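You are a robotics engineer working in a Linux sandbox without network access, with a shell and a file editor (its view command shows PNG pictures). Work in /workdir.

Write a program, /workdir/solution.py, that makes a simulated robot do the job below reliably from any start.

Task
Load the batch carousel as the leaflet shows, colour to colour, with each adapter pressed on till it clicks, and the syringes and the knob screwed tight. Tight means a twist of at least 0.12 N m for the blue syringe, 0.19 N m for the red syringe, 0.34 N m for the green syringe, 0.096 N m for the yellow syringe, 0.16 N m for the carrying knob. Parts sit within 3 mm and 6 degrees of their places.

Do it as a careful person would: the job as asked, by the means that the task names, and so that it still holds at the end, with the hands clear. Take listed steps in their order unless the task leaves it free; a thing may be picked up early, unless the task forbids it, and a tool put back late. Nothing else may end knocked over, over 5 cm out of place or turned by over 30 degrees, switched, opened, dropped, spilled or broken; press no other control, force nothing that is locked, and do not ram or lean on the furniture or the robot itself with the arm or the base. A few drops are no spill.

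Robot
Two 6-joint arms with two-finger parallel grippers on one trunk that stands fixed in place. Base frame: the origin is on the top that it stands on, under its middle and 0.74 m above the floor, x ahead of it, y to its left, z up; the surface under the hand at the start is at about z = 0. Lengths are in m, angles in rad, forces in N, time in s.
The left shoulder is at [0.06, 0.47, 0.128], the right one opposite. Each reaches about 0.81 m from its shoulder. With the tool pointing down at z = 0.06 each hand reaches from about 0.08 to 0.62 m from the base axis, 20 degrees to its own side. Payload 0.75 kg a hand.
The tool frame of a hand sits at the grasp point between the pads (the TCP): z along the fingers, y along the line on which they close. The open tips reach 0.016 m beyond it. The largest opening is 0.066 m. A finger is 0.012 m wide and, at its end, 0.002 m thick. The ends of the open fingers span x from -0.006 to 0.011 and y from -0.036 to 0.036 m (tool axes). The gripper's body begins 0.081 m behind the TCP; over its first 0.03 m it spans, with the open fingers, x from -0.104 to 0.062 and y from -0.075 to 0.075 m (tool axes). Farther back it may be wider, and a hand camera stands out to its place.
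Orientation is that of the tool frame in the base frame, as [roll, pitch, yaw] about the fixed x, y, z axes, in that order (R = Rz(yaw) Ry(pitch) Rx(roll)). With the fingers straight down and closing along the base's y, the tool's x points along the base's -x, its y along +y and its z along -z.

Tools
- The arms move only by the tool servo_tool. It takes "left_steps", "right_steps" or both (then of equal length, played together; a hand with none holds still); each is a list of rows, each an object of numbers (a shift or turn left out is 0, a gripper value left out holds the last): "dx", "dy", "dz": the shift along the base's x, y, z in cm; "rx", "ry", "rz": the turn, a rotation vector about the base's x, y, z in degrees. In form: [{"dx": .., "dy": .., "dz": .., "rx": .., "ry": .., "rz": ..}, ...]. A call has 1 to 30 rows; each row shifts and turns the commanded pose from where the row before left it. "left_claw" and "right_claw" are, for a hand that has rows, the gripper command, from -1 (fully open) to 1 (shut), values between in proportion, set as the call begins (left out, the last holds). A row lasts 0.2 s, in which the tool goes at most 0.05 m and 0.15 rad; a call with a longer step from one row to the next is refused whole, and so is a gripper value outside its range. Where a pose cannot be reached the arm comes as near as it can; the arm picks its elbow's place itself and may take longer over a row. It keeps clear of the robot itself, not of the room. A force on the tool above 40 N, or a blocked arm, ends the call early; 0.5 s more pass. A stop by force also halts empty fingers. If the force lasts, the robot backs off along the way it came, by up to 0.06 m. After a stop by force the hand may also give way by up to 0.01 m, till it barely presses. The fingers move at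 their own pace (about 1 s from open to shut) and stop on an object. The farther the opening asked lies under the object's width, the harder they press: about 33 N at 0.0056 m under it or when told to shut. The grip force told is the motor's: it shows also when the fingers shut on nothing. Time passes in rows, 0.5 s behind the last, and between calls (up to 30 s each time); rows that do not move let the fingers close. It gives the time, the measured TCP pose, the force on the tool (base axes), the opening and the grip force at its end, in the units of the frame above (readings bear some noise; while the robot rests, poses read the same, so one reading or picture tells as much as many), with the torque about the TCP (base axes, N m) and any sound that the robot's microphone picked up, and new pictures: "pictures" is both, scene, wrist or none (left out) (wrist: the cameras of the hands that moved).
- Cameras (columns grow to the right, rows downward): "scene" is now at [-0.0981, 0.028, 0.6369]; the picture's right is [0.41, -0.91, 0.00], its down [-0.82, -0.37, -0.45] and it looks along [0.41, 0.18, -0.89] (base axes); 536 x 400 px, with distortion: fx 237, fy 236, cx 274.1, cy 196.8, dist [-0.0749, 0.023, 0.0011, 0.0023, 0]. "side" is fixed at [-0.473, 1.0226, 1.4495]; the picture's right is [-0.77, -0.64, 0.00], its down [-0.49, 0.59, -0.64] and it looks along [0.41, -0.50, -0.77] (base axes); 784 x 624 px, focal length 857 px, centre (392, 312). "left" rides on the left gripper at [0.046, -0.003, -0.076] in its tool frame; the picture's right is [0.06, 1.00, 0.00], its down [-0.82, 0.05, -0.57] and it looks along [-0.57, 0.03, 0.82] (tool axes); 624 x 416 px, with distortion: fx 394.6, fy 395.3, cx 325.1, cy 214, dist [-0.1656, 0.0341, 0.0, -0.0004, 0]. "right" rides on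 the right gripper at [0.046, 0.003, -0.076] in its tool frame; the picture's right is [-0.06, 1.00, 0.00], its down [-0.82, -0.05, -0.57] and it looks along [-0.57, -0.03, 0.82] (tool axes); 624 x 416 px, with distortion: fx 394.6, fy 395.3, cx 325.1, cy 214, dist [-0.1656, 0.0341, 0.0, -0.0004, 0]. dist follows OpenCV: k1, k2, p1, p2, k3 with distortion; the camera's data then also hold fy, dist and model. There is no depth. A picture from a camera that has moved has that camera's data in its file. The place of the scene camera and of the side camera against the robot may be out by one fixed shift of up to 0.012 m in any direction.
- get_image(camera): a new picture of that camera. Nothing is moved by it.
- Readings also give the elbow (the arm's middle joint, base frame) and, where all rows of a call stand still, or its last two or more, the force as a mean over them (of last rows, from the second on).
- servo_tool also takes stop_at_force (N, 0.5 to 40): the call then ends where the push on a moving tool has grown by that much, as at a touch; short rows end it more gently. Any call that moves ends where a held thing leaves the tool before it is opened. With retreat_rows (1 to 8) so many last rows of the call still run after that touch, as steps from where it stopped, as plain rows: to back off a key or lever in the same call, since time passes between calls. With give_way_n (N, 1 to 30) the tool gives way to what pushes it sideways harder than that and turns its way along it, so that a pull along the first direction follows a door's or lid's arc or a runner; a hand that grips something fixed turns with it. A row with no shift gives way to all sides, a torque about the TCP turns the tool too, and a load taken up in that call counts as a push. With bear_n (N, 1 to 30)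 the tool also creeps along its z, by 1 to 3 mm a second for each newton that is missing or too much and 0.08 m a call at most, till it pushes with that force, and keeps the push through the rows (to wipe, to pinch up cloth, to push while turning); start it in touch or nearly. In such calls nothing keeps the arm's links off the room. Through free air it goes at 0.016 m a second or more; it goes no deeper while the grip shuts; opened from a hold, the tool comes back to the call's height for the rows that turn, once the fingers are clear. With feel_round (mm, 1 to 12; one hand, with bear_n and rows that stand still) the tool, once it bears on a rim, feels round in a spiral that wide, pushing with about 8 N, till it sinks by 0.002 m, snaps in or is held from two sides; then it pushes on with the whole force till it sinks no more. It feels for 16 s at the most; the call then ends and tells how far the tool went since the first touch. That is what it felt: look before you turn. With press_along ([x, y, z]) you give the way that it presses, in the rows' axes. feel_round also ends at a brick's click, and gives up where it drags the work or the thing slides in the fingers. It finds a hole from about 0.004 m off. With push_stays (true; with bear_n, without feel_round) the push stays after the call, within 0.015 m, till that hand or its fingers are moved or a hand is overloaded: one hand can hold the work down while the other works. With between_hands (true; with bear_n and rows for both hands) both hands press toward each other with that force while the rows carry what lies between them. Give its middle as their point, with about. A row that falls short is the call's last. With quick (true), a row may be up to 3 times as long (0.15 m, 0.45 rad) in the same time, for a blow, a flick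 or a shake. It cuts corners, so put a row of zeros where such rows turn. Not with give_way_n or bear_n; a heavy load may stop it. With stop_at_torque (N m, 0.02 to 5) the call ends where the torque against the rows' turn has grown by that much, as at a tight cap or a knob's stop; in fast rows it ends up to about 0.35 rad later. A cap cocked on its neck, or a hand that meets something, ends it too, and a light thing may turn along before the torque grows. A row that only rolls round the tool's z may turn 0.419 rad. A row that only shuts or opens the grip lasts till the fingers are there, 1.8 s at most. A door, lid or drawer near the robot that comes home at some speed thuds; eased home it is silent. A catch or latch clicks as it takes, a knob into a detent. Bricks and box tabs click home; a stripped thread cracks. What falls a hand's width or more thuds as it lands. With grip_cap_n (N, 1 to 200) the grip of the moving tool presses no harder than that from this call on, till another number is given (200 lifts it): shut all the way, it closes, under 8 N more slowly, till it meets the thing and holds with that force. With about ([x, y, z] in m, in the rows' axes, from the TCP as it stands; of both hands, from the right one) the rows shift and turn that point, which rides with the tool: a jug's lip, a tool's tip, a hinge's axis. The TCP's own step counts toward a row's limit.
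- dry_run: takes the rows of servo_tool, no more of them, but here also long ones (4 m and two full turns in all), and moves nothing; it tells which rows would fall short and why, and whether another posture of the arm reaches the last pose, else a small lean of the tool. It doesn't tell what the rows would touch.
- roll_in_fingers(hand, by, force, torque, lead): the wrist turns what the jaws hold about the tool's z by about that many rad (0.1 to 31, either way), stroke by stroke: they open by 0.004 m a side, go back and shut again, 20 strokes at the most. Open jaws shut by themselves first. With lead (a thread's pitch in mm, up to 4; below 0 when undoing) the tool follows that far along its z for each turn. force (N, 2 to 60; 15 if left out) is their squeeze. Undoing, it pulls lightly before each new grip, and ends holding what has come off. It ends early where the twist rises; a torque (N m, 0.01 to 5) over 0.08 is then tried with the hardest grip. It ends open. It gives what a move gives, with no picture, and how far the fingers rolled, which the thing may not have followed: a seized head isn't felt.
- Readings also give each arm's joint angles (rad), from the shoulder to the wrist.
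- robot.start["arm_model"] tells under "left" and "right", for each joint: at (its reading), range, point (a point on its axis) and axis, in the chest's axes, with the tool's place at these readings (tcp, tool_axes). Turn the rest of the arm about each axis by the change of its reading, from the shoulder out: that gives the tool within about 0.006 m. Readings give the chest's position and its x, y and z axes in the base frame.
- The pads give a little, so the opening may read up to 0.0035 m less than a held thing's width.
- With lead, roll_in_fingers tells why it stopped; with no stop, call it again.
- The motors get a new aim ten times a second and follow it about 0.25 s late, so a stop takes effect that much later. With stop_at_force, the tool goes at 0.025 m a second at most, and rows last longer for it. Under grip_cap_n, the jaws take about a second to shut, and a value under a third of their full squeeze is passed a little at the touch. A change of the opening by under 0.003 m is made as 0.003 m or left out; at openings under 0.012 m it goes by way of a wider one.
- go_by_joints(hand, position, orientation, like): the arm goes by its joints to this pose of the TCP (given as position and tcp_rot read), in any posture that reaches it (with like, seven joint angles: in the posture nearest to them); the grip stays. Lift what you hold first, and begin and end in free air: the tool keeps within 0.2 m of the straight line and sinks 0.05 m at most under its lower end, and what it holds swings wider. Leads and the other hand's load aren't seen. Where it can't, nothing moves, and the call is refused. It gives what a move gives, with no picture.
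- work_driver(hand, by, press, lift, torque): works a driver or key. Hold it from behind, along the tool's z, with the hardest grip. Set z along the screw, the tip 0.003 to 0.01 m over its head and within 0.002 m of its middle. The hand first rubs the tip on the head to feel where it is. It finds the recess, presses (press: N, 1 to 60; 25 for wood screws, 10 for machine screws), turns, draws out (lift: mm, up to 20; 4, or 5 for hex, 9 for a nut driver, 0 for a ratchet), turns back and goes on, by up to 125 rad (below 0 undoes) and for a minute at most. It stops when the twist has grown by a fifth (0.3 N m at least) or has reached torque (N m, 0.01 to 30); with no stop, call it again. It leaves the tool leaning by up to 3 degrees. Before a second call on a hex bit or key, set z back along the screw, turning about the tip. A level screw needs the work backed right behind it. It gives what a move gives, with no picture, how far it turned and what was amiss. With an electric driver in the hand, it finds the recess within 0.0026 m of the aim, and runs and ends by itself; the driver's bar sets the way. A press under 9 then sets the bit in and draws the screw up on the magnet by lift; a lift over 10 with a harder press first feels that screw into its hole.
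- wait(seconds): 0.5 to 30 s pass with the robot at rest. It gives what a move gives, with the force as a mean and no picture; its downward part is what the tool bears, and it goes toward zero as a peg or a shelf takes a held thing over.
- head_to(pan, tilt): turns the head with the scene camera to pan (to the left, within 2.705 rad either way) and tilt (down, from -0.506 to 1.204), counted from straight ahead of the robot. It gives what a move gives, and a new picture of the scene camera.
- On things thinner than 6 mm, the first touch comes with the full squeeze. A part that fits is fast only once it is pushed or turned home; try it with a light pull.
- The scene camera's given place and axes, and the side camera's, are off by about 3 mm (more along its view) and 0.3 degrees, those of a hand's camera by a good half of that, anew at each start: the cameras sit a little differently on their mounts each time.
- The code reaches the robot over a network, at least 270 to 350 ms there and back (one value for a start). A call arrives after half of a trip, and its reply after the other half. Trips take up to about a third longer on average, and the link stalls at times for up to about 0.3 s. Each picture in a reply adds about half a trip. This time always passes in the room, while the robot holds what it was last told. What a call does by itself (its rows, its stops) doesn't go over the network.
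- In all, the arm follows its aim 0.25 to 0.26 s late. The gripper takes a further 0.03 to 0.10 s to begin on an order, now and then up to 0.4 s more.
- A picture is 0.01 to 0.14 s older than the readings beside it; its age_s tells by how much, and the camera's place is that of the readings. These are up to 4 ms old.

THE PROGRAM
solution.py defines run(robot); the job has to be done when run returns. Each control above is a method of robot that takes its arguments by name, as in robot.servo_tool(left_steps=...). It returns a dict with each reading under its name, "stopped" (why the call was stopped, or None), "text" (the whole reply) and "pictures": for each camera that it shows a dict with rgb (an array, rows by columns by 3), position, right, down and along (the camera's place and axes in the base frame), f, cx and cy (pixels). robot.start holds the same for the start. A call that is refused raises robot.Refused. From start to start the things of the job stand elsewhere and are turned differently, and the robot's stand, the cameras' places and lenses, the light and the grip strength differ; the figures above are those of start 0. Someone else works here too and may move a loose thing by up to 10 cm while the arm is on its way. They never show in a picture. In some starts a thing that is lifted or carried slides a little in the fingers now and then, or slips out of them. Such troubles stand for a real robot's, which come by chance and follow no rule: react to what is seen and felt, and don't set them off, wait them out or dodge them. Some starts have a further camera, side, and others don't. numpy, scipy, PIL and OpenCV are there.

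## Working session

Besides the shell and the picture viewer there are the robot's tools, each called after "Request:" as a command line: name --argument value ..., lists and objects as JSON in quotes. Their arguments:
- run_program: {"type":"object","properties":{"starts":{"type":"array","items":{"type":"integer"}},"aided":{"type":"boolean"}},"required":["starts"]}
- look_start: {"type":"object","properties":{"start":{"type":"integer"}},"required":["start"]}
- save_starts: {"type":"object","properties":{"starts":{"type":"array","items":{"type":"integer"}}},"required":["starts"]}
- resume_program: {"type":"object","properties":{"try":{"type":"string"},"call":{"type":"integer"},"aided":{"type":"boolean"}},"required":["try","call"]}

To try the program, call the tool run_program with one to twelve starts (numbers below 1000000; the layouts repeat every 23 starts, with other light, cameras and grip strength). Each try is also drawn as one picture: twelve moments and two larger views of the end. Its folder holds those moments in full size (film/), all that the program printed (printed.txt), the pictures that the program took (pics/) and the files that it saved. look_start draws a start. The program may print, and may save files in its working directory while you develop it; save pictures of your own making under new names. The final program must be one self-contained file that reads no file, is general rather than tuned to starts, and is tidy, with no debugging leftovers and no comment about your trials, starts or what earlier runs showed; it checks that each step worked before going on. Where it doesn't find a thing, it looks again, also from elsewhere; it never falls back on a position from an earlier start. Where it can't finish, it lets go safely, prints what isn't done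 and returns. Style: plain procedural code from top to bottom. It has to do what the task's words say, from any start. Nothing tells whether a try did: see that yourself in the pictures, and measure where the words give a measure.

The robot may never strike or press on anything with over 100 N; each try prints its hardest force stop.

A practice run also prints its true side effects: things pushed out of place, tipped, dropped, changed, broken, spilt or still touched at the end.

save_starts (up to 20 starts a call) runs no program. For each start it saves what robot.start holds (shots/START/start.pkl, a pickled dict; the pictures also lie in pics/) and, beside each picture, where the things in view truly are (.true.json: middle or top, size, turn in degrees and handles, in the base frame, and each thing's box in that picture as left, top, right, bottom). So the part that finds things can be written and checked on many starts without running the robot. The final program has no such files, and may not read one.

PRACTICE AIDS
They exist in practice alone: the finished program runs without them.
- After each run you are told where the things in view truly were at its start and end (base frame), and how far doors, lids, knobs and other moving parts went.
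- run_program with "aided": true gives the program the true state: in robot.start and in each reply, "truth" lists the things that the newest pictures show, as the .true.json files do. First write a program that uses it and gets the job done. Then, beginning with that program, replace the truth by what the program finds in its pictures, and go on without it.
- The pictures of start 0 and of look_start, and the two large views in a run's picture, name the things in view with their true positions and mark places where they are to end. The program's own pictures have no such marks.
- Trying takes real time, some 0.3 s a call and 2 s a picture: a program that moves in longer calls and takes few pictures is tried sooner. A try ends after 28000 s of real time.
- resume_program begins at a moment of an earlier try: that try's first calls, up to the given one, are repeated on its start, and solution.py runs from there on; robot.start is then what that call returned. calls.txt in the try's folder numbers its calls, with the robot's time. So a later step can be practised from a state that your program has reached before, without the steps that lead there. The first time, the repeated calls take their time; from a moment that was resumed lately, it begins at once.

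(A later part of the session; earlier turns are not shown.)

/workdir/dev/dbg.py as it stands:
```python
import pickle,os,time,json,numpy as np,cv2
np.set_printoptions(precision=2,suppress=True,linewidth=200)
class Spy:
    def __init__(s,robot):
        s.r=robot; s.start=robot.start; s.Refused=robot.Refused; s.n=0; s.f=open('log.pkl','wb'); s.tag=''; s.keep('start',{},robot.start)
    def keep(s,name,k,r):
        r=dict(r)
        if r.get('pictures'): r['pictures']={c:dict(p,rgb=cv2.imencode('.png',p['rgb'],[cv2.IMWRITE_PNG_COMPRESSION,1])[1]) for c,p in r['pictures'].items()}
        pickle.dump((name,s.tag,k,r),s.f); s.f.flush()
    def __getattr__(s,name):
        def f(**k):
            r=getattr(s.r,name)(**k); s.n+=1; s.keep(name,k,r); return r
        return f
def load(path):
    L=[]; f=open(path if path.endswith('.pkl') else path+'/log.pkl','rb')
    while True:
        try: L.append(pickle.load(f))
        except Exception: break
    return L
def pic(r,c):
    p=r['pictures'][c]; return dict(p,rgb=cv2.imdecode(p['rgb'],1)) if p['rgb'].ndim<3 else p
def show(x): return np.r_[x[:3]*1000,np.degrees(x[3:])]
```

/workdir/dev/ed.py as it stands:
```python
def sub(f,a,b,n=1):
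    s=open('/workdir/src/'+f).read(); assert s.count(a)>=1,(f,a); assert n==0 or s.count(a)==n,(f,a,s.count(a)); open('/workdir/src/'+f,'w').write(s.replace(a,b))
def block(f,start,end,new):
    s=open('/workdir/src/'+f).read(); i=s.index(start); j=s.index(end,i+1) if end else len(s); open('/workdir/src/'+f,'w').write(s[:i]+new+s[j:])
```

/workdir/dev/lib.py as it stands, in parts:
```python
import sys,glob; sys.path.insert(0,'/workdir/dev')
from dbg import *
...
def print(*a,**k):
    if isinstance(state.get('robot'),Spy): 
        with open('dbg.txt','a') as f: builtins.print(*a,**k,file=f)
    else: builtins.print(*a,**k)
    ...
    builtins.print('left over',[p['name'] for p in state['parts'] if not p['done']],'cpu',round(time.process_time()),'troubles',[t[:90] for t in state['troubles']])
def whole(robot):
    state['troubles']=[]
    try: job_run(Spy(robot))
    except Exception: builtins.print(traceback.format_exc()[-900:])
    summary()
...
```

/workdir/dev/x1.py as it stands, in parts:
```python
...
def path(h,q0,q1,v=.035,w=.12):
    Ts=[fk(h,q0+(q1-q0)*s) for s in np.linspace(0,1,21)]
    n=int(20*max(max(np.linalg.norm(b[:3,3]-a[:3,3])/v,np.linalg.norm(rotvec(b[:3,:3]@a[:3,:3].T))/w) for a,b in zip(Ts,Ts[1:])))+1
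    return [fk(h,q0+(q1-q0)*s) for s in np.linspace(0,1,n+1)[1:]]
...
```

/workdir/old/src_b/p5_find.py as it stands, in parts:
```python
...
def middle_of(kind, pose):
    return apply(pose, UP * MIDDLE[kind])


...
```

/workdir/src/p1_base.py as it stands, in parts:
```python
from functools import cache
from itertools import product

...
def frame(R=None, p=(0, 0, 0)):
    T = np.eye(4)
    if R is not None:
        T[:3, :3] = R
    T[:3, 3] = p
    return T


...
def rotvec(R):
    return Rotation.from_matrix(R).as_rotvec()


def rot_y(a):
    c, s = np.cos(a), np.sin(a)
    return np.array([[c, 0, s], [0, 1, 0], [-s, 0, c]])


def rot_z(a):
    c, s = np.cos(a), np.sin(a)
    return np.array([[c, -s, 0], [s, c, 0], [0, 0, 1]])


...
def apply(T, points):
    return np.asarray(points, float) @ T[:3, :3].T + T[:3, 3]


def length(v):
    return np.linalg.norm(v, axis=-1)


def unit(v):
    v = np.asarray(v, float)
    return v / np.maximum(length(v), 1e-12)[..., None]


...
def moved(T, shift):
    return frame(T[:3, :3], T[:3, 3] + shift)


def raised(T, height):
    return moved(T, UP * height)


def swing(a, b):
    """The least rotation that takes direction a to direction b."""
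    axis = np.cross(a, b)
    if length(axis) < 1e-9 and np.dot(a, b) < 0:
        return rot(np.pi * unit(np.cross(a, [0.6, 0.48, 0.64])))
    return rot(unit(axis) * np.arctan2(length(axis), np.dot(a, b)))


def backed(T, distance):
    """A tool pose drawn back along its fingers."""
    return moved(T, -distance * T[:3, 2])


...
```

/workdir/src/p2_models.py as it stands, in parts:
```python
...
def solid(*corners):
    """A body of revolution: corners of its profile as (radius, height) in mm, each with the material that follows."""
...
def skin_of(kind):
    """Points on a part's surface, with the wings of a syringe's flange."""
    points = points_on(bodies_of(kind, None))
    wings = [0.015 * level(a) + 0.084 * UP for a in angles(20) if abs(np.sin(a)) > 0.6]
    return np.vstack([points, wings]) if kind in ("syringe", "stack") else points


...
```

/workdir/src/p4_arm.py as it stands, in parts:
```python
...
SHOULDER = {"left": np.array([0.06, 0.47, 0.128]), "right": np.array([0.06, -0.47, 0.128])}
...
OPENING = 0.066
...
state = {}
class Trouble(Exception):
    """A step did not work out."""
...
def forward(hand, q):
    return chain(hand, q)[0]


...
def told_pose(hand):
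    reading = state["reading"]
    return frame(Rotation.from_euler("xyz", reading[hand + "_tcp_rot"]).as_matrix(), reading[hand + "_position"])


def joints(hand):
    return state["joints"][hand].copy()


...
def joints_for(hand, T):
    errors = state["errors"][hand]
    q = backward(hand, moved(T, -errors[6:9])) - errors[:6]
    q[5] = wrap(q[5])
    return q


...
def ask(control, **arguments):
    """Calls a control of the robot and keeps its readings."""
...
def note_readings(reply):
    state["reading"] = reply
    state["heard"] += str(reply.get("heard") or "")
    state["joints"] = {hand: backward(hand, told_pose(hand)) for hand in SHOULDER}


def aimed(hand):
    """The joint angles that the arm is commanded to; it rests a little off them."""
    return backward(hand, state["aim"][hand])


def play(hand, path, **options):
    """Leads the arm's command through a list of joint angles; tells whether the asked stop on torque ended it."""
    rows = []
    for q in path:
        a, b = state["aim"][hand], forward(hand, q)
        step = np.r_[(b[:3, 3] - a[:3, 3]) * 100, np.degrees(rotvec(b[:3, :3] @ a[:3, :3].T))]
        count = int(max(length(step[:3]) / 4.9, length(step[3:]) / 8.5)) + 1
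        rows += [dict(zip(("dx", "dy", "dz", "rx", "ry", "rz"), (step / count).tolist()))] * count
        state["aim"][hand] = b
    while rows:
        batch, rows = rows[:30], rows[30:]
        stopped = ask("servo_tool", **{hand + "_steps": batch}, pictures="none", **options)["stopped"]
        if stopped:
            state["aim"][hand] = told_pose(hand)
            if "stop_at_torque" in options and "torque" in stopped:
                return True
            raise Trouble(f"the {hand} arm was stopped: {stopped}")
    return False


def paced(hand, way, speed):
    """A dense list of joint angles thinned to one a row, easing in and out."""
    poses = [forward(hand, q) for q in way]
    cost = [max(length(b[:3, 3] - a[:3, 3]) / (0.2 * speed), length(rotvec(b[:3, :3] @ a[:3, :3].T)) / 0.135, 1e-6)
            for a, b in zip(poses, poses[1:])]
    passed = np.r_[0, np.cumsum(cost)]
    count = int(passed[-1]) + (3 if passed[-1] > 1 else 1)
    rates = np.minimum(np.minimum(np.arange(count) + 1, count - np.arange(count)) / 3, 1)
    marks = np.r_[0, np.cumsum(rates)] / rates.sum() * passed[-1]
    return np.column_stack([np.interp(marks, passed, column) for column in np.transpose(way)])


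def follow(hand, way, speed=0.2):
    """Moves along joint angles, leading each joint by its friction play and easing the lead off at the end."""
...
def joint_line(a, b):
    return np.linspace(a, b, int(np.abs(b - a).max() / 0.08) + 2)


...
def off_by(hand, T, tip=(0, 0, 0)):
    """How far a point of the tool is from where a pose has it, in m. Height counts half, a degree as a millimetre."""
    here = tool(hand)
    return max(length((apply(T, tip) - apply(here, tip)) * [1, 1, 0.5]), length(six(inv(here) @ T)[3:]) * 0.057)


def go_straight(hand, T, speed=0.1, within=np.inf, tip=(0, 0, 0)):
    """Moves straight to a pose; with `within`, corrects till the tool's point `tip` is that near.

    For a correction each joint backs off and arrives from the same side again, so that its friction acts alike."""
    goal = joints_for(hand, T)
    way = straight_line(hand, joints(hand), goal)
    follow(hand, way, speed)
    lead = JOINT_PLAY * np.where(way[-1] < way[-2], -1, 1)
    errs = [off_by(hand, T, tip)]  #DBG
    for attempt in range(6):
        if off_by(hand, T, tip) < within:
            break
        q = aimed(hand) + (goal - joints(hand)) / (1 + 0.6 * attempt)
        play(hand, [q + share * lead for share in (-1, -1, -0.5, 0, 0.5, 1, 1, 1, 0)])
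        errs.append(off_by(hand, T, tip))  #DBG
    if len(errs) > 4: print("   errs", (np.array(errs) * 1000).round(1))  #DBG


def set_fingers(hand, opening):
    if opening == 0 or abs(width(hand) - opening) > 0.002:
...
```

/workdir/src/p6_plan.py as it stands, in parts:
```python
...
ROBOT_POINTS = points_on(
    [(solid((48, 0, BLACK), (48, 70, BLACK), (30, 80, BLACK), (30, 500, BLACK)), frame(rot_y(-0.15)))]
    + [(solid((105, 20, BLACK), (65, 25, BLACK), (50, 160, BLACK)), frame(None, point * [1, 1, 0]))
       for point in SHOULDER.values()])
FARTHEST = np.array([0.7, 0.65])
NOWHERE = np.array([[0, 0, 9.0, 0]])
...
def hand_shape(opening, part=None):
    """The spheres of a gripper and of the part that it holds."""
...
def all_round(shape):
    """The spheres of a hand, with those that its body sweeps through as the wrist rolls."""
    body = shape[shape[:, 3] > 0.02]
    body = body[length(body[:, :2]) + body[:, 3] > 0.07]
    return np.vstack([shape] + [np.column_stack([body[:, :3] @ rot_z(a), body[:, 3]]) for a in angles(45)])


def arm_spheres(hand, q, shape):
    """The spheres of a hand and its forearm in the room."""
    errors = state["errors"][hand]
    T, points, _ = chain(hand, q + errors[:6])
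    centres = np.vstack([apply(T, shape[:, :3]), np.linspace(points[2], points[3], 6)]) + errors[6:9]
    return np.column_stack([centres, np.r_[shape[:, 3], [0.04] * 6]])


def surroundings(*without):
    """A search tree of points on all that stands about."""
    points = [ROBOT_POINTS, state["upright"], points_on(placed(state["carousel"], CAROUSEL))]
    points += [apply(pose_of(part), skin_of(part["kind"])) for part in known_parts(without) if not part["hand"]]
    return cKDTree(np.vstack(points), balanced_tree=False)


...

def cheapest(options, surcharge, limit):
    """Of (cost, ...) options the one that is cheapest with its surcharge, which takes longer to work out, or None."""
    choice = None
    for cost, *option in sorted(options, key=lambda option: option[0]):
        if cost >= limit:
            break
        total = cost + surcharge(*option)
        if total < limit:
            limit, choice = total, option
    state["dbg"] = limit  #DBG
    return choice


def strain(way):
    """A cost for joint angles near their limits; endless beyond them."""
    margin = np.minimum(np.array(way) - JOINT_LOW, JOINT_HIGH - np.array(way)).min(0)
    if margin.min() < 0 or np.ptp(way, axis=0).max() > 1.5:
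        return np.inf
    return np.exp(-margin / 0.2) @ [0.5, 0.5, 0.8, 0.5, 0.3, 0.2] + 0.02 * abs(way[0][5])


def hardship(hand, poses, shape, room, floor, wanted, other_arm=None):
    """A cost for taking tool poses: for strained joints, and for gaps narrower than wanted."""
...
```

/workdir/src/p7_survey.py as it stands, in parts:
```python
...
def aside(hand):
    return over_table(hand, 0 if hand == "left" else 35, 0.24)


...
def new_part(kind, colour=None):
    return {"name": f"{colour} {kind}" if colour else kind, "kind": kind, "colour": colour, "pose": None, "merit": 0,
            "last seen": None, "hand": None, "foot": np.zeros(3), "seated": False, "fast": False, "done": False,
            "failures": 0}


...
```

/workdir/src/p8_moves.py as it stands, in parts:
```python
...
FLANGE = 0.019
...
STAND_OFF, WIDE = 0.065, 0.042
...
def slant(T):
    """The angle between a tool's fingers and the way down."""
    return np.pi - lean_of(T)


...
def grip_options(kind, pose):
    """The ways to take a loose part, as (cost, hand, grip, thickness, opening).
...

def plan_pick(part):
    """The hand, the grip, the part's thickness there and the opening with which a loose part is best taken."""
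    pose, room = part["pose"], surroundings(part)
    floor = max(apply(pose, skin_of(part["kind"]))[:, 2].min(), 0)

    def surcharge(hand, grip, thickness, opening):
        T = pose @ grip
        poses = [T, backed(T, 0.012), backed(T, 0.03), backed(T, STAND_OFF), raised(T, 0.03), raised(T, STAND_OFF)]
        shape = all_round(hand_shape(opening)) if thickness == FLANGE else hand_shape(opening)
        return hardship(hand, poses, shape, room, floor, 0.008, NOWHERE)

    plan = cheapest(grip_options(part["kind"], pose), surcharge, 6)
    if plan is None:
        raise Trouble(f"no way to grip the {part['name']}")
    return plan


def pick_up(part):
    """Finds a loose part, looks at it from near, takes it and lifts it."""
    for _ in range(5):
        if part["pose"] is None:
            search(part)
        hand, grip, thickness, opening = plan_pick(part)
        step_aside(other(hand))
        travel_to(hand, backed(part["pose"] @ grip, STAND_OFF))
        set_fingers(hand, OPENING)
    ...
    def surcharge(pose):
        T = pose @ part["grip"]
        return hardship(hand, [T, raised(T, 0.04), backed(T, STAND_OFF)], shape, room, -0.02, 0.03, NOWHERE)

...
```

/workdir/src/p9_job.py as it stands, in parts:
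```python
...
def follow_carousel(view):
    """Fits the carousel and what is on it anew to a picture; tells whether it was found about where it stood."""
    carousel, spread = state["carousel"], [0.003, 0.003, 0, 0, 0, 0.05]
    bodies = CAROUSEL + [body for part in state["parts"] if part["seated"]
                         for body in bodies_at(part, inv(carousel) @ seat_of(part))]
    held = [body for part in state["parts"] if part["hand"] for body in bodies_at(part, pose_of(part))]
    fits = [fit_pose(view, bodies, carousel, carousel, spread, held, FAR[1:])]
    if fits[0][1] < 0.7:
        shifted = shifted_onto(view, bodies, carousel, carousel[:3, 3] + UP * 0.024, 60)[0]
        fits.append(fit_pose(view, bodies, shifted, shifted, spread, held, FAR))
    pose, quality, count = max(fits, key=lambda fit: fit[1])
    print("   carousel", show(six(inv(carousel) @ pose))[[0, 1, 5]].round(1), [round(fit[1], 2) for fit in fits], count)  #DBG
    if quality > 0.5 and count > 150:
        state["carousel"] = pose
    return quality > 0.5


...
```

```bash
cd /workdir; python3 - <<'E'
import sys; sys.path.insert(0,'/workdir/dev')
from ed import *
block('p4_arm.py','def play(','def paced','''def row_between(a, b):
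    """The shift and turn from one tool pose to another, in the units of a row."""
    return np.r_[(b[:3, 3] - a[:3, 3]) * 100, np.degrees(rotvec(b[:3, :3] @ a[:3, :3].T))]


def as_row(step):
    return dict(zip(("dx", "dy", "dz", "rx", "ry", "rz"), step.tolist()))


def play(hand, path, **options):
    """Leads the arm's command through a list of joint angles; tells whether the asked stop on torque ended it."""
    aims = [state["aim"][hand]] + [forward(hand, q) for q in path]
    rows = []
    for a, b in zip(aims, aims[1:]):
        step = row_between(a, b)
        count = int(max(length(step[:3]) / 4.9, length(step[3:]) / 8.5)) + 1
        rows += [as_row(step / count)] * count
    while rows:
        batch, rows = rows[:30], rows[30:]
        reply = ask("servo_tool", **{hand + "_steps": batch}, pictures="none", **options)
        stopped = reply["stopped"]
        if "out of reach" in reply["text"] and (rows or length(row_between(aims[-1], told_pose(hand))[:3]) > 0.7):
            stopped = "out of reach"
        if stopped:
            state["aim"][hand] = told_pose(hand)
            if "stop_at_torque" in options and "torque" in stopped:
                return True
            raise Trouble(f"the {hand} arm was stopped: {stopped}")
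    state["aim"][hand] = aims[-1]
    return False


''')
sub('p4_arm.py','''    if len(errs) > 4: print("   errs", (np.array(errs) * 1000).round(1))  #DBG
''','''    if len(errs) > 4: print("   errs", (np.array(errs) * 1000).round(1))  #DBG
    if off_by(hand, T, tip) > 4 * within:
        raise Trouble(f"the {hand} hand does not get to where it should be")
''')
sub('p6_plan.py','''    + [(solid((105, 20, BLACK), (65, 25, BLACK), (50, 160, BLACK)), frame(None, point * [1, 1, 0]))
       for point in SHOULDER.values()])''','''    + [(solid((118, 0, BLACK), (107, 45, BLACK), (77, 85, BLACK), (50, 105, BLACK), (50, 160, BLACK)),
        frame(None, point * [1, 1, 0])) for point in SHOULDER.values()])''')
block('p6_plan.py','def cheapest','def strain','''def by_cost(options, surcharge, limit):
    """Gives (cost, ...) options in the order of their cost with its surcharge, which takes longer to work out."""
    heap = sorted((option[0], True, i) for i, option in enumerate(options))
    while heap and heap[0][0] < limit:
        cost, bare, i = heappop(heap)
        if bare:
            heappush(heap, (cost + surcharge(*options[i][1:]), False, i))
        else:
            state["dbg"] = cost  #DBG
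            yield options[i][1:]


def cheapest(options, surcharge, limit):
    return next(by_cost(options, surcharge, limit), None)


def reaches(hand, T):
    """Whether an arm takes a pose with a little to spare. Close to the robot's own body, only the arm can tell."""
    spheres = arm_spheres(hand, joints_for(hand, T), hand_shape(OPENING))[:-6]
    gaps = cdist(spheres[:, :3], ROBOT_POINTS[::5]) - spheres[:, 3:]
    if gaps.min() > 0.05:
        return True
    i, j = np.unravel_index(gaps.argmin(), gaps.shape)
    goal = joints_for(hand, moved(T, 0.006 * unit(ROBOT_POINTS[5 * j] - spheres[i, :3])))
    aims = [forward(hand, q) for q in np.linspace(aimed(hand), goal, 7)]
    rows = [as_row(row_between(a, b)) for a, b in zip(aims, aims[1:])]
    return f" {len(rows)} (row" not in ask("dry_run", **{hand + "_steps": rows})["text"]


''')
sub('p1_base.py','from itertools import product','from heapq import heappop, heappush\nfrom itertools import islice, product')
sub('p8_moves.py','''    plan = cheapest(grip_options(part["kind"], pose), surcharge, 6)
    if plan is None:
        raise Trouble(f"no way to grip the {part['name']}")
    return plan
''','''    for plan in islice(by_cost(grip_options(part["kind"], pose), surcharge, 6), 0, 120):
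        if reaches(plan[0], pose @ plan[1]):
            return plan
    raise Trouble(f"no way to grip the {part['name']}")
''')
E
sed -i 's/^def whole(robot):/_attempt=attempt\ndef attempt(*a):\n    if len(state["troubles"])>state.get("most",10): raise KeyError("too many troubles")\n    return _attempt(*a)\ndef whole(robot):/' dev/lib.py
ls shots | head -30 | tr '\n' ' '; cat dev/t2.py | head -20; python3 - <<'E'
import json,glob,numpy as np
for s in range(23):
    T={}
    for f in glob.glob(f'/workdir/shots/{s}/pics/*.true.json'):
        d=json.load(open(f)); d=d if isinstance(d,list) else d.get('things',d)
        for t in d: T[t['name']]=t
    for n,t in T.items():
        c=np.array(t['centre']); r=np.hypot(c[0]-.06,c[1]-.47); m=np.hypot(c[0],c[1]); rr=np.hypot(c[0]-.06,c[1]+.47)
        if r<.2 or m<.17 or rr<.22: print(s,n,c,round(r,3),round(m,3),round(rr,3))
E
```

```text
0 1 10 11 12 13 14 15 16 17 18 19 2 20 21 22 3 4 5 6 7 8 9 from lib import *
import sys
def topmap(p):
    state.update(pickle.load(open('/workdir/runs/'+p+'.pkl','rb')))
    im=np.full((500,450,3),255,np.uint8)
    px=lambda x,y:(int((0.7-y)*450/1.1),int((0.8-x)*450/1.1))
    for x,y,z in state['upright']: cv2.circle(im,px(x,y),1,(int(255-z*900),0,int(z*900)),-1)
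    for q in points_on(known_bodies())[::7]: cv2.circle(im,px(*q[:2]),0,(0,140,0),-1)
    for x in np.arange(0,.8,.1): cv2.putText(im,f'{x:.1f}',(0,px(x,0)[1]),0,.35,(0,0,0))
    for y in np.arange(-.3,.7,.1): cv2.putText(im,f'{y:.1f}',(px(0,y)[0],490),0,.35,(0,0,0))
    return im
if __name__=='__main__': cv2.imwrite('/workdir/v/m.png',np.hstack([topmap(p) for p in sys.argv[1:]]))
0 red vial [0.117 0.338 0.029] 0.144 0.358 0.81
0 yellow vial cup [0.201 0.383 0.012] 0.166 0.433 0.865
0 blue syringe [0.121 0.017 0.009] 0.457 0.122 0.491
1 green vial cup [0.234 0.518 0.012] 0.18 0.568 1.003
1 yellow vial adapter [0.122 0.    0.015] 0.474 0.122 0.474
2 blue vial cup [0.144 0.292 0.012] 0.197 0.326 0.767
2 red vial cup [0.208 0.436 0.012] 0.152 0.483 0.918
2 green vial cup [0.157 0.367 0.012] 0.141 0.399 0.843
2 green syringe [ 0.153 -0.063  0.009] 0.541 0.165 0.417
2 yellow vial adapter [0.144 0.054 0.015] 0.424 0.154 0.531
3 blue vial [0.199 0.425 0.029] 0.146 0.469 0.906
3 red vial [0.13  0.287 0.029] 0.196 0.315 0.76
3 yellow vial cup [0.249 0.495 0.012] 0.191 0.554 0.983
3 yellow vial adapter [0.082 0.069 0.015] 0.402 0.107 0.539
4 red vial [0.227 0.433 0.029] 0.171 0.489 0.918
4 yellow vial cup [0.187 0.345 0.012] 0.178 0.392 0.825
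4 green vial adapter [ 0.141 -0.008  0.015] 0.485 0.141 0.469
5 red vial adapter [0.135 0.053 0.015] 0.424 0.145 0.528
6 green vial [0.249 0.506 0.029] 0.192 0.564 0.994
6 yellow vial cup [0.216 0.441 0.012] 0.159 0.491 0.924
7 green vial cup [0.205 0.519 0.012] 0.153 0.558 1.0
7 yellow vial [0.222 0.384 0.029] 0.183 0.444 0.869
8 blue vial cup [0.187 0.38  0.012] 0.156 0.424 0.859
9 blue vial cup [0.21  0.434 0.012] 0.154 0.482 0.916
9 red vial cup [0.02  0.317 0.012] 0.158 0.318 0.788
9 blue syringe [ 0.159 -0.038  0.009] 0.518 0.163 0.443
9 yellow vial adapter [0.15  0.03  0.015] 0.449 0.153 0.508
10 green vial cup [0.188 0.453 0.012] 0.129 0.49 0.932
10 green vial [0.156 0.309 0.029] 0.187 0.346 0.785
11 green vial cup [0.114 0.307 0.012] 0.172 0.327 0.779
11 yellow vial cup [0.215 0.445 0.012] 0.157 0.494 0.928
11 green syringe [0.099 0.138 0.009] 0.334 0.17 0.609
12 green vial [0.225 0.371 0.029] 0.192 0.434 0.857
12 yellow vial cup [0.098 0.329 0.012] 0.146 0.343 0.8
13 red vial cup [0.188 0.37  0.012] 0.162 0.415 0.85
13 blue syringe [0.136 0.076 0.009] 0.401 0.156 0.551
13 green vial adapter [ 0.14  -0.071  0.015] 0.547 0.157 0.407
14 red vial cup [0.151 0.309 0.012] 0.185 0.344 0.784
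14 green vial [0.002 0.321 0.029] 0.16 0.321 0.793
14 yellow vial cup [0.227 0.488 0.012] 0.168 0.538 0.972
14 green syringe [0.118 0.062 0.009] 0.412 0.133 0.535
15 blue vial cup [0.176 0.388 0.012] 0.142 0.426 0.866
16 green vial cup [0.143 0.36  0.012] 0.138 0.387 0.834
17 green vial cup [0.107 0.296 0.012] 0.18 0.315 0.767
17 red syringe [ 0.148 -0.041  0.009] 0.519 0.154 0.438
18 blue vial [0.247 0.497 0.029] 0.189 0.555 0.985
18 yellow vial cup [0.2   0.383 0.012] 0.165 0.432 0.864
19 green vial [0.158 0.359 0.029] 0.148 0.392 0.835
19 yellow vial cup [0.222 0.402 0.012] 0.176 0.459 0.887
19 green syringe [ 0.152 -0.044  0.009] 0.522 0.158 0.436
20 red vial cup [0.24  0.391 0.012] 0.197 0.459 0.88
21 yellow vial cup [0.213 0.447 0.012] 0.155 0.495 0.93
21 green syringe [0.099 0.035 0.009] 0.437 0.105 0.507
22 blue vial cup [0.034 0.333 0.012] 0.139 0.335 0.803
22 blue vial [0.215 0.41  0.029] 0.166 0.463 0.894
22 red vial cup [0.195 0.34  0.012] 0.187 0.392 0.821
22 blue vial adapter [0.083 0.028 0.015] 0.443 0.088 0.499
22 red vial adapter [ 0.106 -0.071  0.015] 0.543 0.128 0.402
22 yellow vial adapter [0.146 0.061 0.015] 0.418 0.158 0.538
```

```bash
cd /workdir; cat > dev/lay.py <<'E'
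from lib import *
def truths(s):
    T={}
    for f in glob.glob(f'/workdir/shots/{s}/pics/*.true.json'):
        d=json.load(open(f)); d=d if isinstance(d,list) else d.get('things',d)
        for t in d: T[t['name']]=t
    return T
def layout(s):
    T=truths(s); c=T['batch carousel']
    state.update(carousel=frame(rot_z(np.radians(c['yaw'])),[*c['centre'][:2],0]),sockets=[],upright=np.zeros((0,3)),parts=[])
    for n,t in T.items():
        w=n.split()
        if w[0] not in COLOURS: continue
        kind=w[-1]; p=new_part(kind,w[0])
        if kind=='syringe' and t['centre'][2]<.04:
            R=rot_z(np.radians(t['yaw']))@rot_y(np.pi/2); p['pose']=frame(R,np.array(t['centre'])-R[:,2]*.049)
        else: p['pose']=frame(None,[*t['centre'][:2],0.008*(kind=='syringe')])
        state['parts'].append(p)
E
cat > solution.py <<'E'
import sys; sys.path.insert(0,'/workdir/dev')
from lay import *
def run(robot):
    state.update(robot=Spy(robot),heard='',aim={},errors={h:np.zeros(15) for h in SHOULDER},troubles=[])
    note_readings(robot.start)
    for hand in ("right","left"):
        T=told_pose(hand); state["aim"][hand]=frame(swing(T[:3,2],-UP)@T[:3,:3],T[:3,3]); follow(hand,joint_line(joints(hand),aside(hand)))
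    for s in range(23):
        layout(s)
        for p in state['parts']:
            c=middle_of(p['kind'],p['pose']); r=length(c[:2]-[.06,.47]); m=length(c[:2])
            if r>.17 and m>.145: continue
            n=state['robot'].n; t=time.process_time()
            try:
                h,g,th,o=plan_pick(p); cost=state['dbg']; n=state['robot'].n-n; T=p['pose']@g
                print(s,p['name'],round(r,3),round(m,3),h,'cost',round(cost,2),'slant',round(np.degrees(slant(T))),'q',joints_for(h,T).round(1),'dry',n,[int(reaches(h,X)) for X in (backed(T,.022),backed(T,.065),raised(T,.03),raised(T,.065))],round(time.process_time()-t,1))
            except Trouble as e: print(s,p['name'],round(r,3),round(m,3),e,state['robot'].n-n)
E
```

```text
(no output)
```

Request:
run_program --starts '[16]' --aided true

```text
start 16: the program ran to its end; ended at 50 s after 137 calls; force stops 0; side effects: none; picture: runs/033_start16/film.png
truly, at the start (base frame, m): batch carousel middle [0.29, 0.19, 0.024], turned -90.0 degrees; blue vial cup middle [0.439, 0.202, 0.012], turned -92.0 degrees; blue vial middle [0.093, 0.233, 0.029], turned -170.0 degrees; red vial cup middle [0.127, 0.137, 0.012], turned -51.0 degrees; red vial middle [0.467, 0.463, 0.029], turned 17.0 degrees; green vial cup middle [0.143, 0.36, 0.012], turned 33.0 degrees; green vial middle [0.366, 0.398, 0.029], turned 130.0 degrees; yellow vial cup middle [0.433, 0.273, 0.012], turned -108.0 degrees; yellow vial middle [0.309, 0.356, 0.029], turned 28.0 degrees; blue vial adapter middle [0.243, -0.134, 0.015], turned -161.0 degrees; blue syringe middle [0.423, 0.143, 0.009], turned -162.0 degrees; red vial adapter middle [0.357, -0.08, 0.015], turned -38.0 degrees; red syringe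 middle [0.498, -0.136, 0.009], turned 162.0 degrees; green vial adapter middle [0.181, -0.075, 0.015], turned -160.0 degrees; green syringe middle [0.39, 0.053, 0.015], turned -17.0 degrees; yellow vial adapter middle [0.326, 0.017, 0.015], turned 108.0 degrees
truly, at the end (base frame, m): batch carousel middle [0.29, 0.19, 0.024], turned -90.0 degrees; blue vial cup middle [0.439, 0.202, 0.012], turned -92.0 degrees; blue vial middle [0.093, 0.233, 0.029], turned -170.0 degrees; red vial cup middle [0.127, 0.137, 0.012], turned -51.0 degrees; red vial middle [0.467, 0.463, 0.029], turned 17.0 degrees; green vial cup middle [0.143, 0.36, 0.012], turned 33.0 degrees; green vial middle [0.366, 0.398, 0.029], turned 130.0 degrees; yellow vial cup middle [0.433, 0.273, 0.012], turned -108.0 degrees; yellow vial middle [0.309, 0.356, 0.029], turned 28.0 degrees; blue vial adapter middle [0.243, -0.134, 0.015], turned -161.0 degrees; blue syringe middle [0.423, 0.143, 0.009], turned -162.0 degrees; red vial adapter middle [0.357, -0.08, 0.015], turned -38.0 degrees; red syringe middle [0.498, -0.136, 0.009], turned 162.0 degrees; green vial adapter middle [0.181, -0.075, 0.015], turned -160.0 degrees; green syringe middle [0.39, 0.053, 0.015], turned -17.0 degrees; yellow vial adapter middle [0.326, 0.017, 0.015], turned 108.0 degrees
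```

```bash
cd /workdir; cat runs/033_start16/dbg.txt
```

```text
0 red vial 0.144 0.358 left cost 0.28 slant 0 q [-1.2 -0.5  2.7  0.   0.9 -0.1] dry 1 [1, 1, 1, 1] 0.3
0 yellow cup 0.166 0.433 left cost 0.24 slant 0 q [-0.6 -0.4  2.7  0.   0.8 -0. ] dry 1 [1, 1, 1, 1] 0.2
0 blue syringe 0.452 0.136 right cost 0.05 slant 0 q [1.5 0.6 1.5 0.  1.1 1. ] dry 1 [1, 1, 1, 1] 0.1
1 yellow adapter 0.474 0.122 left cost 0.21 slant 0 q [-1.4  0.5  1.5  0.   1.1 -0.1] dry 1 [1, 1, 1, 1] 0.2
2 red cup 0.152 0.483 left cost 0.29 slant 0 q [-0.2 -0.4  2.7  0.   0.8  0. ] dry 1 [1, 1, 1, 1] 0.2
2 green cup 0.141 0.399 left cost 0.33 slant 0 q [-0.8 -0.5  2.8  0.   0.9 -0. ] dry 1 [1, 1, 1, 1] 0.2
3 blue vial 0.146 0.469 left cost 0.27 slant 0 q [-0.3 -0.5  2.7  0.   0.9 -0.1] dry 1 [1, 1, 1, 1] 0.3
3 yellow adapter 0.402 0.107 left cost 0.2 slant 0 q [-1.5  0.3  1.8  0.   1.   0.1] dry 1 [1, 1, 1, 1] 0.1
4 green adapter 0.485 0.141 left cost 0.22 slant 0 q [-1.4  0.6  1.4  0.   1.1 -0.1] dry 1 [1, 1, 1, 1] 0.2
6 yellow cup 0.159 0.491 left cost 0.26 slant 0 q [-0.2 -0.4  2.7  0.   0.8 -0.2] dry 1 [1, 1, 1, 1] 0.2
7 green cup 0.153 0.558 left cost 0.28 slant 0 q [ 0.3 -0.4  2.7  0.   0.8  0.1] dry 1 [1, 1, 1, 1] 0.2
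8 blue cup 0.156 0.424 left cost 0.27 slant 0 q [-0.6 -0.4  2.7  0.   0.8 -0.1] dry 1 [1, 1, 1, 1] 0.2
9 blue cup 0.154 0.482 left cost 0.28 slant 0 q [-0.2 -0.4  2.7  0.   0.8  0. ] dry 1 [1, 1, 1, 1] 0.2
9 red cup 0.158 0.318 left cost 0.26 slant 0 q [-1.8 -0.4  2.7  0.   0.8  0. ] dry 1 [1, 1, 1, 1] 0.3
10 green cup 0.129 0.49 left cost 0.67 slant 15 q [-0.2 -0.3  2.7  0.   1.   0.1] dry 1 [1, 1, 1, 1] 0.6
11 yellow cup 0.157 0.494 left cost 0.27 slant 0 q [-0.2 -0.4  2.7  0.   0.8  0.1] dry 1 [1, 1, 1, 1] 0.3
12 yellow cup 0.146 0.343 left cost 0.31 slant 0 q [-1.3 -0.5  2.8  0.   0.9  0. ] dry 1 [1, 1, 1, 1] 0.2
13 red cup 0.162 0.415 left cost 0.25 slant 0 q [-0.7 -0.4  2.7  0.   0.8  0.1] dry 1 [1, 1, 1, 1] 0.2
14 green vial 0.16 0.321 left cost 0.23 slant 0 q [-1.9 -0.5  2.7  0.   0.9 -0.1] dry 1 [1, 1, 1, 1] 0.2
14 yellow cup 0.168 0.538 left cost 0.23 slant 0 q [ 0.1 -0.4  2.7  0.   0.8  0.1] dry 1 [1, 1, 1, 1] 0.1
14 green syringe 0.425 0.122 right cost 0.22 slant 0 q [ 1.4  0.8  1.  -0.   1.3  0.3] dry 0 [1, 1, 1, 1] 0.1
15 blue cup 0.142 0.426 left cost 0.33 slant 0 q [-0.6 -0.5  2.8  0.   0.9 -0.1] dry 1 [1, 1, 1, 1] 0.2
16 green cup 0.138 0.387 left cost 0.35 slant 0 q [-0.9 -0.5  2.8  0.   0.9  0.1] dry 1 [1, 1, 1, 1] 0.2
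18 yellow cup 0.165 0.432 left cost 0.24 slant 0 q [-0.6 -0.4  2.7  0.   0.8 -0. ] dry 1 [1, 1, 1, 1] 0.2
19 green vial 0.148 0.392 left cost 0.26 slant 0 q [-0.8 -0.5  2.7  0.   0.9 -0.1] dry 1 [1, 1, 1, 1] 0.2
21 yellow cup 0.155 0.495 left cost 0.28 slant 0 q [-0.1 -0.4  2.7  0.   0.8  0.1] dry 1 [1, 1, 1, 1] 0.2
21 green syringe 0.437 0.091 right cost 0.09 slant 0 q [ 1.5  0.7  1.3 -0.   1.2  1.4] dry 1 [1, 1, 1, 1] 0.1
22 blue cup 0.139 0.335 left cost 0.58 slant 15 q [-1.8 -0.2  2.6  0.   1.   0. ] dry 1 [1, 1, 1, 1] 0.4
22 blue vial 0.166 0.463 left cost 0.21 slant 0 q [-0.4 -0.4  2.7  0.   0.9 -0.1] dry 1 [1, 1, 1, 1] 0.1
22 blue adapter 0.443 0.088 left cost 0.23 slant 0 q [-1.5  0.5  1.7  0.   1.  -1.5] dry 2 [1, 1, 1, 1] 0.2
22 red adapter 0.543 0.128 left cost 0.32 slant 0 q [-1.5  0.8  1.1  0.   1.3  0.1] dry 1 [1, 1, 1, 1] 0.2
```

```bash
cd /workdir; python3 - <<'E'
import sys; sys.path.insert(0,'/workdir/dev')
from ed import *
block('p6_plan.py','def reaches','def strain','''def reaches(hand, poses):
    """Whether an arm takes some poses with a little to spare. Close to the robot's own body, only the arm can tell."""
    place = poses[0][:3, 3]
    inward = min(([SHOULDER[hand], np.zeros(3)] - place) * [1, 1, 0], key=length)
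    if length(inward) > 0.23:
        return True
    goals = [joints_for(hand, moved(T, 0.008 * unit(inward))) for T in poses]
    aims = [forward(hand, q) for q in [*np.linspace(aimed(hand), goals[0], 6), *goals[1:]]]
    text = ask("dry_run", **{hand + "_steps": [as_row(row_between(a, b)) for a, b in zip(aims, aims[1:])]})["text"]
    return not any(f" {row} (row" in text for row in range(5, len(aims)))


''')
block('p8_moves.py','def plan_pick','def pick_up','''def pick_poses(T):
    """The tool poses on the way to a grip and up from it."""
    return [backed(T, STAND_OFF), backed(T, 0.03), backed(T, 0.012), T, raised(T, 0.03), raised(T, STAND_OFF)]


def plan_pick(part):
    """The hand, the grip, the part's thickness there and the opening with which a loose part is best taken."""
    pose, room = part["pose"], surroundings(part)
    floor = max(apply(pose, skin_of(part["kind"]))[:, 2].min(), 0)

    def surcharge(hand, grip, thickness, opening):
        shape = all_round(hand_shape(opening)) if thickness == FLANGE else hand_shape(opening)
        return hardship(hand, pick_poses(pose @ grip), shape, room, floor, 0.008, NOWHERE)

    for plan in islice(by_cost(grip_options(part["kind"], pose), surcharge, 6), 120):
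        if reaches(plan[0], pick_poses(pose @ plan[1])):
            return plan
    raise Trouble(f"no way to grip the {part['name']}")


''')
s=open('solution.py').read()
s=s.replace("[int(reaches(h,X)) for X in (backed(T,.022),backed(T,.065),raised(T,.03),raised(T,.065))],","").replace("r>.17 and m>.145","r>.15 and m>.11")
s=s.replace("    for s in range(23):\n        layout(s)","    for s in list(range(23))*2:\n        layout(s); state['errors']['left'][3:6]=np.random.normal(0,.05,3)")
open('solution.py','w').write(s)
E
```

```text
(no output)
```

Request:
run_program --starts '[16]'

```text
start 16: the program ran to its end; ended at 40 s after 99 calls; force stops 0; side effects: none; picture: runs/034_start16/film.png
truly, at the start (base frame, m): batch carousel middle [0.29, 0.19, 0.024], turned -90.0 degrees; blue vial cup middle [0.439, 0.202, 0.012], turned -92.0 degrees; blue vial middle [0.093, 0.233, 0.029], turned -170.0 degrees; red vial cup middle [0.127, 0.137, 0.012], turned -51.0 degrees; red vial middle [0.467, 0.463, 0.029], turned 17.0 degrees; green vial cup middle [0.143, 0.36, 0.012], turned 33.0 degrees; green vial middle [0.366, 0.398, 0.029], turned 130.0 degrees; yellow vial cup middle [0.433, 0.273, 0.012], turned -108.0 degrees; yellow vial middle [0.309, 0.356, 0.029], turned 28.0 degrees; blue vial adapter middle [0.243, -0.134, 0.015], turned -161.0 degrees; blue syringe middle [0.423, 0.143, 0.009], turned -162.0 degrees; red vial adapter middle [0.357, -0.08, 0.015], turned -38.0 degrees; red syringe middle [0.498, -0.136, 0.009], turned 162.0 degrees; green vial adapter middle [0.181, -0.075, 0.015], turned -160.0 degrees; green syringe middle [0.39, 0.053, 0.015], turned -17.0 degrees; yellow vial adapter middle [0.326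, 0.017, 0.015], turned 108.0 degrees
truly, at the end (base frame, m): batch carousel middle [0.29, 0.19, 0.024], turned -90.0 degrees; blue vial cup middle [0.439, 0.202, 0.012], turned -92.0 degrees; blue vial middle [0.093, 0.233, 0.029], turned -170.0 degrees; red vial cup middle [0.127, 0.137, 0.012], turned -51.0 degrees; red vial middle [0.467, 0.463, 0.029], turned 17.0 degrees; green vial cup middle [0.143, 0.36, 0.012], turned 33.0 degrees; green vial middle [0.366, 0.398, 0.029], turned 130.0 degrees; yellow vial cup middle [0.433, 0.273, 0.012], turned -108.0 degrees; yellow vial middle [0.309, 0.356, 0.029], turned 28.0 degrees; blue vial adapter middle [0.243, -0.134, 0.015], turned -161.0 degrees; blue syringe middle [0.423, 0.143, 0.009], turned -162.0 degrees; red vial adapter middle [0.357, -0.08, 0.015], turned -38.0 degrees; red syringe middle [0.498, -0.136, 0.009], turned 162.0 degrees; green vial adapter middle [0.181, -0.075, 0.015], turned -160.0 degrees; green syringe middle [0.39, 0.053, 0.015], turned -17.0 degrees; yellow vial adapter middle [0.326, 0.017, 0.015], turned 108.0 degrees
```

```bash
cd /workdir; cat runs/034_start16/dbg.txt
```

```text
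0 red vial 0.144 0.358 left cost 0.56 slant 15 q [-1.2 -0.3  2.6  0.   1.2  0.1] dry 24 0.5
2 green cup 0.141 0.399 left cost 0.33 slant 0 q [-0.8 -0.5  2.8  0.   0.8 -0. ] dry 1 0.2
3 blue vial 0.146 0.469 left cost 0.27 slant 0 q [-0.3 -0.5  2.7 -0.   0.9 -0.1] dry 1 0.2
3 yellow adapter 0.402 0.107 left cost 0.23 slant 0 q [-1.5  0.3  1.8 -0.   0.9  1.6] dry 8 0.2
10 green cup 0.129 0.49 left cost 0.7 slant 15 q [-0.1 -0.3  2.7  0.   1.  -0.1] dry 2 0.6
12 yellow cup 0.146 0.343 left cost 0.56 slant 15 q [-1.3 -0.2  2.6  0.   1.1  0. ] dry 12 0.5
15 blue cup 0.142 0.426 left cost 0.57 slant 15 q [-0.6 -0.2  2.6 -0.   1.  -0. ] dry 10 0.4
16 green cup 0.138 0.387 left cost 0.58 slant 15 q [-1.  -0.3  2.6 -0.   1.   0.1] dry 7 0.3
19 green vial 0.148 0.392 left cost 0.26 slant 0 q [-0.8 -0.5  2.7  0.1  0.9  0. ] dry 1 0.2
21 green syringe 0.437 0.091 right cost 0.09 slant 0 q [ 1.5  0.7  1.3 -0.   1.2  1.4] dry 1 0.1
22 blue cup 0.139 0.335 left cost 0.58 slant 15 q [-1.8 -0.2  2.6  0.1  1.   0.1] dry 1 0.4
22 blue adapter 0.443 0.088 left cost 0.22 slant 0 q [-1.5  0.5  1.7  0.1  1.  -1.2] dry 1 0.2
0 red vial 0.144 0.358 left cost 0.28 slant 0 q [-1.2 -0.5  2.7  0.1  0.9 -0.1] dry 1 0.2
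2 green cup 0.141 0.399 left cost 0.33 slant 0 q [-0.8 -0.5  2.8  0.1  0.8 -0. ] dry 1 0.2
3 blue vial 0.146 0.469 left cost 0.27 slant 0 q [-0.3 -0.5  2.7  0.   0.9 -0.1] dry 1 0.2
3 yellow adapter 0.402 0.107 left cost 0.2 slant 0 q [-1.5  0.3  1.8  0.   1.   0. ] dry 1 0.1
10 green cup 0.129 0.49 left cost 0.7 slant 15 q [-0.1 -0.3  2.7  0.1  1.  -0.1] dry 2 0.6
12 yellow cup 0.146 0.343 left cost 0.31 slant 0 q [-1.3 -0.5  2.8  0.   0.8 -0. ] dry 1 0.3
15 blue cup 0.142 0.426 left cost 0.56 slant 0 q [-0.6 -0.5  2.8 -0.   0.9  0.1] dry 7 0.4
16 green cup 0.138 0.387 left cost 0.59 slant 15 q [-1.  -0.3  2.6  0.   1.   0.1] dry 8 0.4
19 green vial 0.148 0.392 left cost 0.26 slant 0 q [-0.8 -0.5  2.7  0.1  0.9 -0.1] dry 1 0.2
21 green syringe 0.437 0.091 right cost 0.09 slant 0 q [ 1.5  0.7  1.3 -0.   1.2  1.4] dry 1 0.1
22 blue cup 0.139 0.335 left cost 0.58 slant 15 q [-1.8 -0.2  2.6  0.   1.   0.1] dry 1 0.4
22 blue adapter 0.443 0.088 left cost 0.24 slant 0 q [-1.5  0.5  1.7  0.   1.  -2. ] dry 3 0.2
```

```bash
cd /workdir; cat > dev/whole.py <<'E'
import sys; sys.path.insert(0,'/workdir/dev')
from lib import *
def run(robot): whole(robot)
E
cp dev/whole.py solution.py; sed -i 's/\[round(fit\[1\], 2) for fit in fits\]/[float(round(fit[1], 2)) for fit in fits]/' src/p9_job.py
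```

```text
(no output)
```

Request:
run_program --starts '[16]' --aided true

```text
start 16: the program ran to its end; ended at 2849 s after 1313 calls; force stops 0; side effects: none; picture: runs/035_start16/film.png
truly, at the start (base frame, m): batch carousel middle [0.29, 0.19, 0.024], turned -90.0 degrees; blue vial cup middle [0.439, 0.202, 0.012], turned -92.0 degrees; blue vial middle [0.093, 0.233, 0.029], turned -170.0 degrees; red vial cup middle [0.127, 0.137, 0.012], turned -51.0 degrees; red vial middle [0.467, 0.463, 0.029], turned 17.0 degrees; green vial cup middle [0.143, 0.36, 0.012], turned 33.0 degrees; green vial middle [0.366, 0.398, 0.029], turned 130.0 degrees; yellow vial cup middle [0.433, 0.273, 0.012], turned -108.0 degrees; yellow vial middle [0.309, 0.356, 0.029], turned 28.0 degrees; blue vial adapter middle [0.243, -0.134, 0.015], turned -161.0 degrees; blue syringe middle [0.423, 0.143, 0.009], turned -162.0 degrees; red vial adapter middle [0.357, -0.08, 0.015], turned -38.0 degrees; red syringe middle [0.498, -0.136, 0.009], turned 162.0 degrees; green vial adapter middle [0.181, -0.075, 0.015], turned -160.0 degrees; green syringe middle [0.39, 0.053, 0.015], turned -17.0 degrees; yellow vial adapter middle [0.326, 0.017, 0.015], turned 108.0 degrees
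truly, at the end (base frame, m): batch carousel middle [0.29, 0.191, 0.024], turned -90.0 degrees; blue vial cup middle [0.243, 0.237, 0.03], turned -8.0 degrees; blue vial middle [0.244, 0.237, 0.052], turned -172.0 degrees; red vial cup middle [0.337, 0.237, 0.03], turned -127.0 degrees; red vial middle [0.337, 0.237, 0.052], turned -23.0 degrees; green vial cup middle [0.337, 0.144, 0.03], turned -116.0 degrees; green vial middle [0.337, 0.143, 0.052], turned 4.0 degrees; yellow vial cup middle [0.244, 0.143, 0.03], turned -88.0 degrees; yellow vial middle [0.245, 0.143, 0.052], turned 3.0 degrees; blue vial adapter middle [0.243, -0.134, 0.015], turned -161.0 degrees; blue syringe middle [0.423, 0.143, 0.009], turned -162.0 degrees; red vial adapter middle [0.337, 0.237, 0.085], turned 0.0 degrees; red syringe middle [0.336, 0.238, 0.142], turned 58.0 degrees; green vial adapter middle [0.337, 0.143, 0.085], turned 134.0 degrees; green syringe middle [0.336, 0.144, 0.142], turned -8.0 degrees; yellow vial adapter middle [0.245, 0.143, 0.085], turned 124.0 degrees
ile "/workdir/dev/lib.py", line 39, in whole
    try: job_run(Spy(robot))
         ~~~~~~~^^^^^^^^^^^^
  File "/workdir/src/p9_job.py", line 436, in run
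    if attempt(get_ready) and not attempt(load_carousel):
                                  ~~~~~~~^^^^^^^^^^^^^^^
  File "/workdir/dev/lib.py", line 36, in attempt
    return _attempt(*a)
  File "/workdir/src/p9_job.py", line 347, in attempt
    action(*arguments)
    ~~~~~~^^^^^^^^^^^^
  File "/workdir/src/p9_job.py", line 417, in load_carousel
    look_over()
    ~~~~~~~~~^^
  File "/workdir/src/p9_job.py", line 394, in look_over
    attempt(confirm, part)
    ~~~~~~~^^^^^^^^^^^^^^^
  File "/workdir/dev/lib.py", line 35, in attempt
    if len(state["troubles"])>state.get("most",10): raise KeyError("too many troubles")
                                                    ^^^^^^^^^^^^^^^^^^^^^^^^^^^^^^^^^^^
KeyError: 'too many troubles'

left over ['knob', 'blue vial', 'blue adapter', 'blue syringe'] cpu 196 troubles ['443 the blue vial does not sit right', '471 the blue vial does not sit right', '521 the blue vial is nowhere to be seen', '570 the blue vial is nowhere to be seen', '619 the blue vial is nowhere to be seen', '668 the blue vial is nowhere to be seen', '717 the blue vial is nowhere to be seen', '766 the blue vial is nowhere to be seen', '887 the green syringe stands on the rim', '899 the right hand does not see the green syringe in the left hand', '1313 the knob does not sit right']
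```

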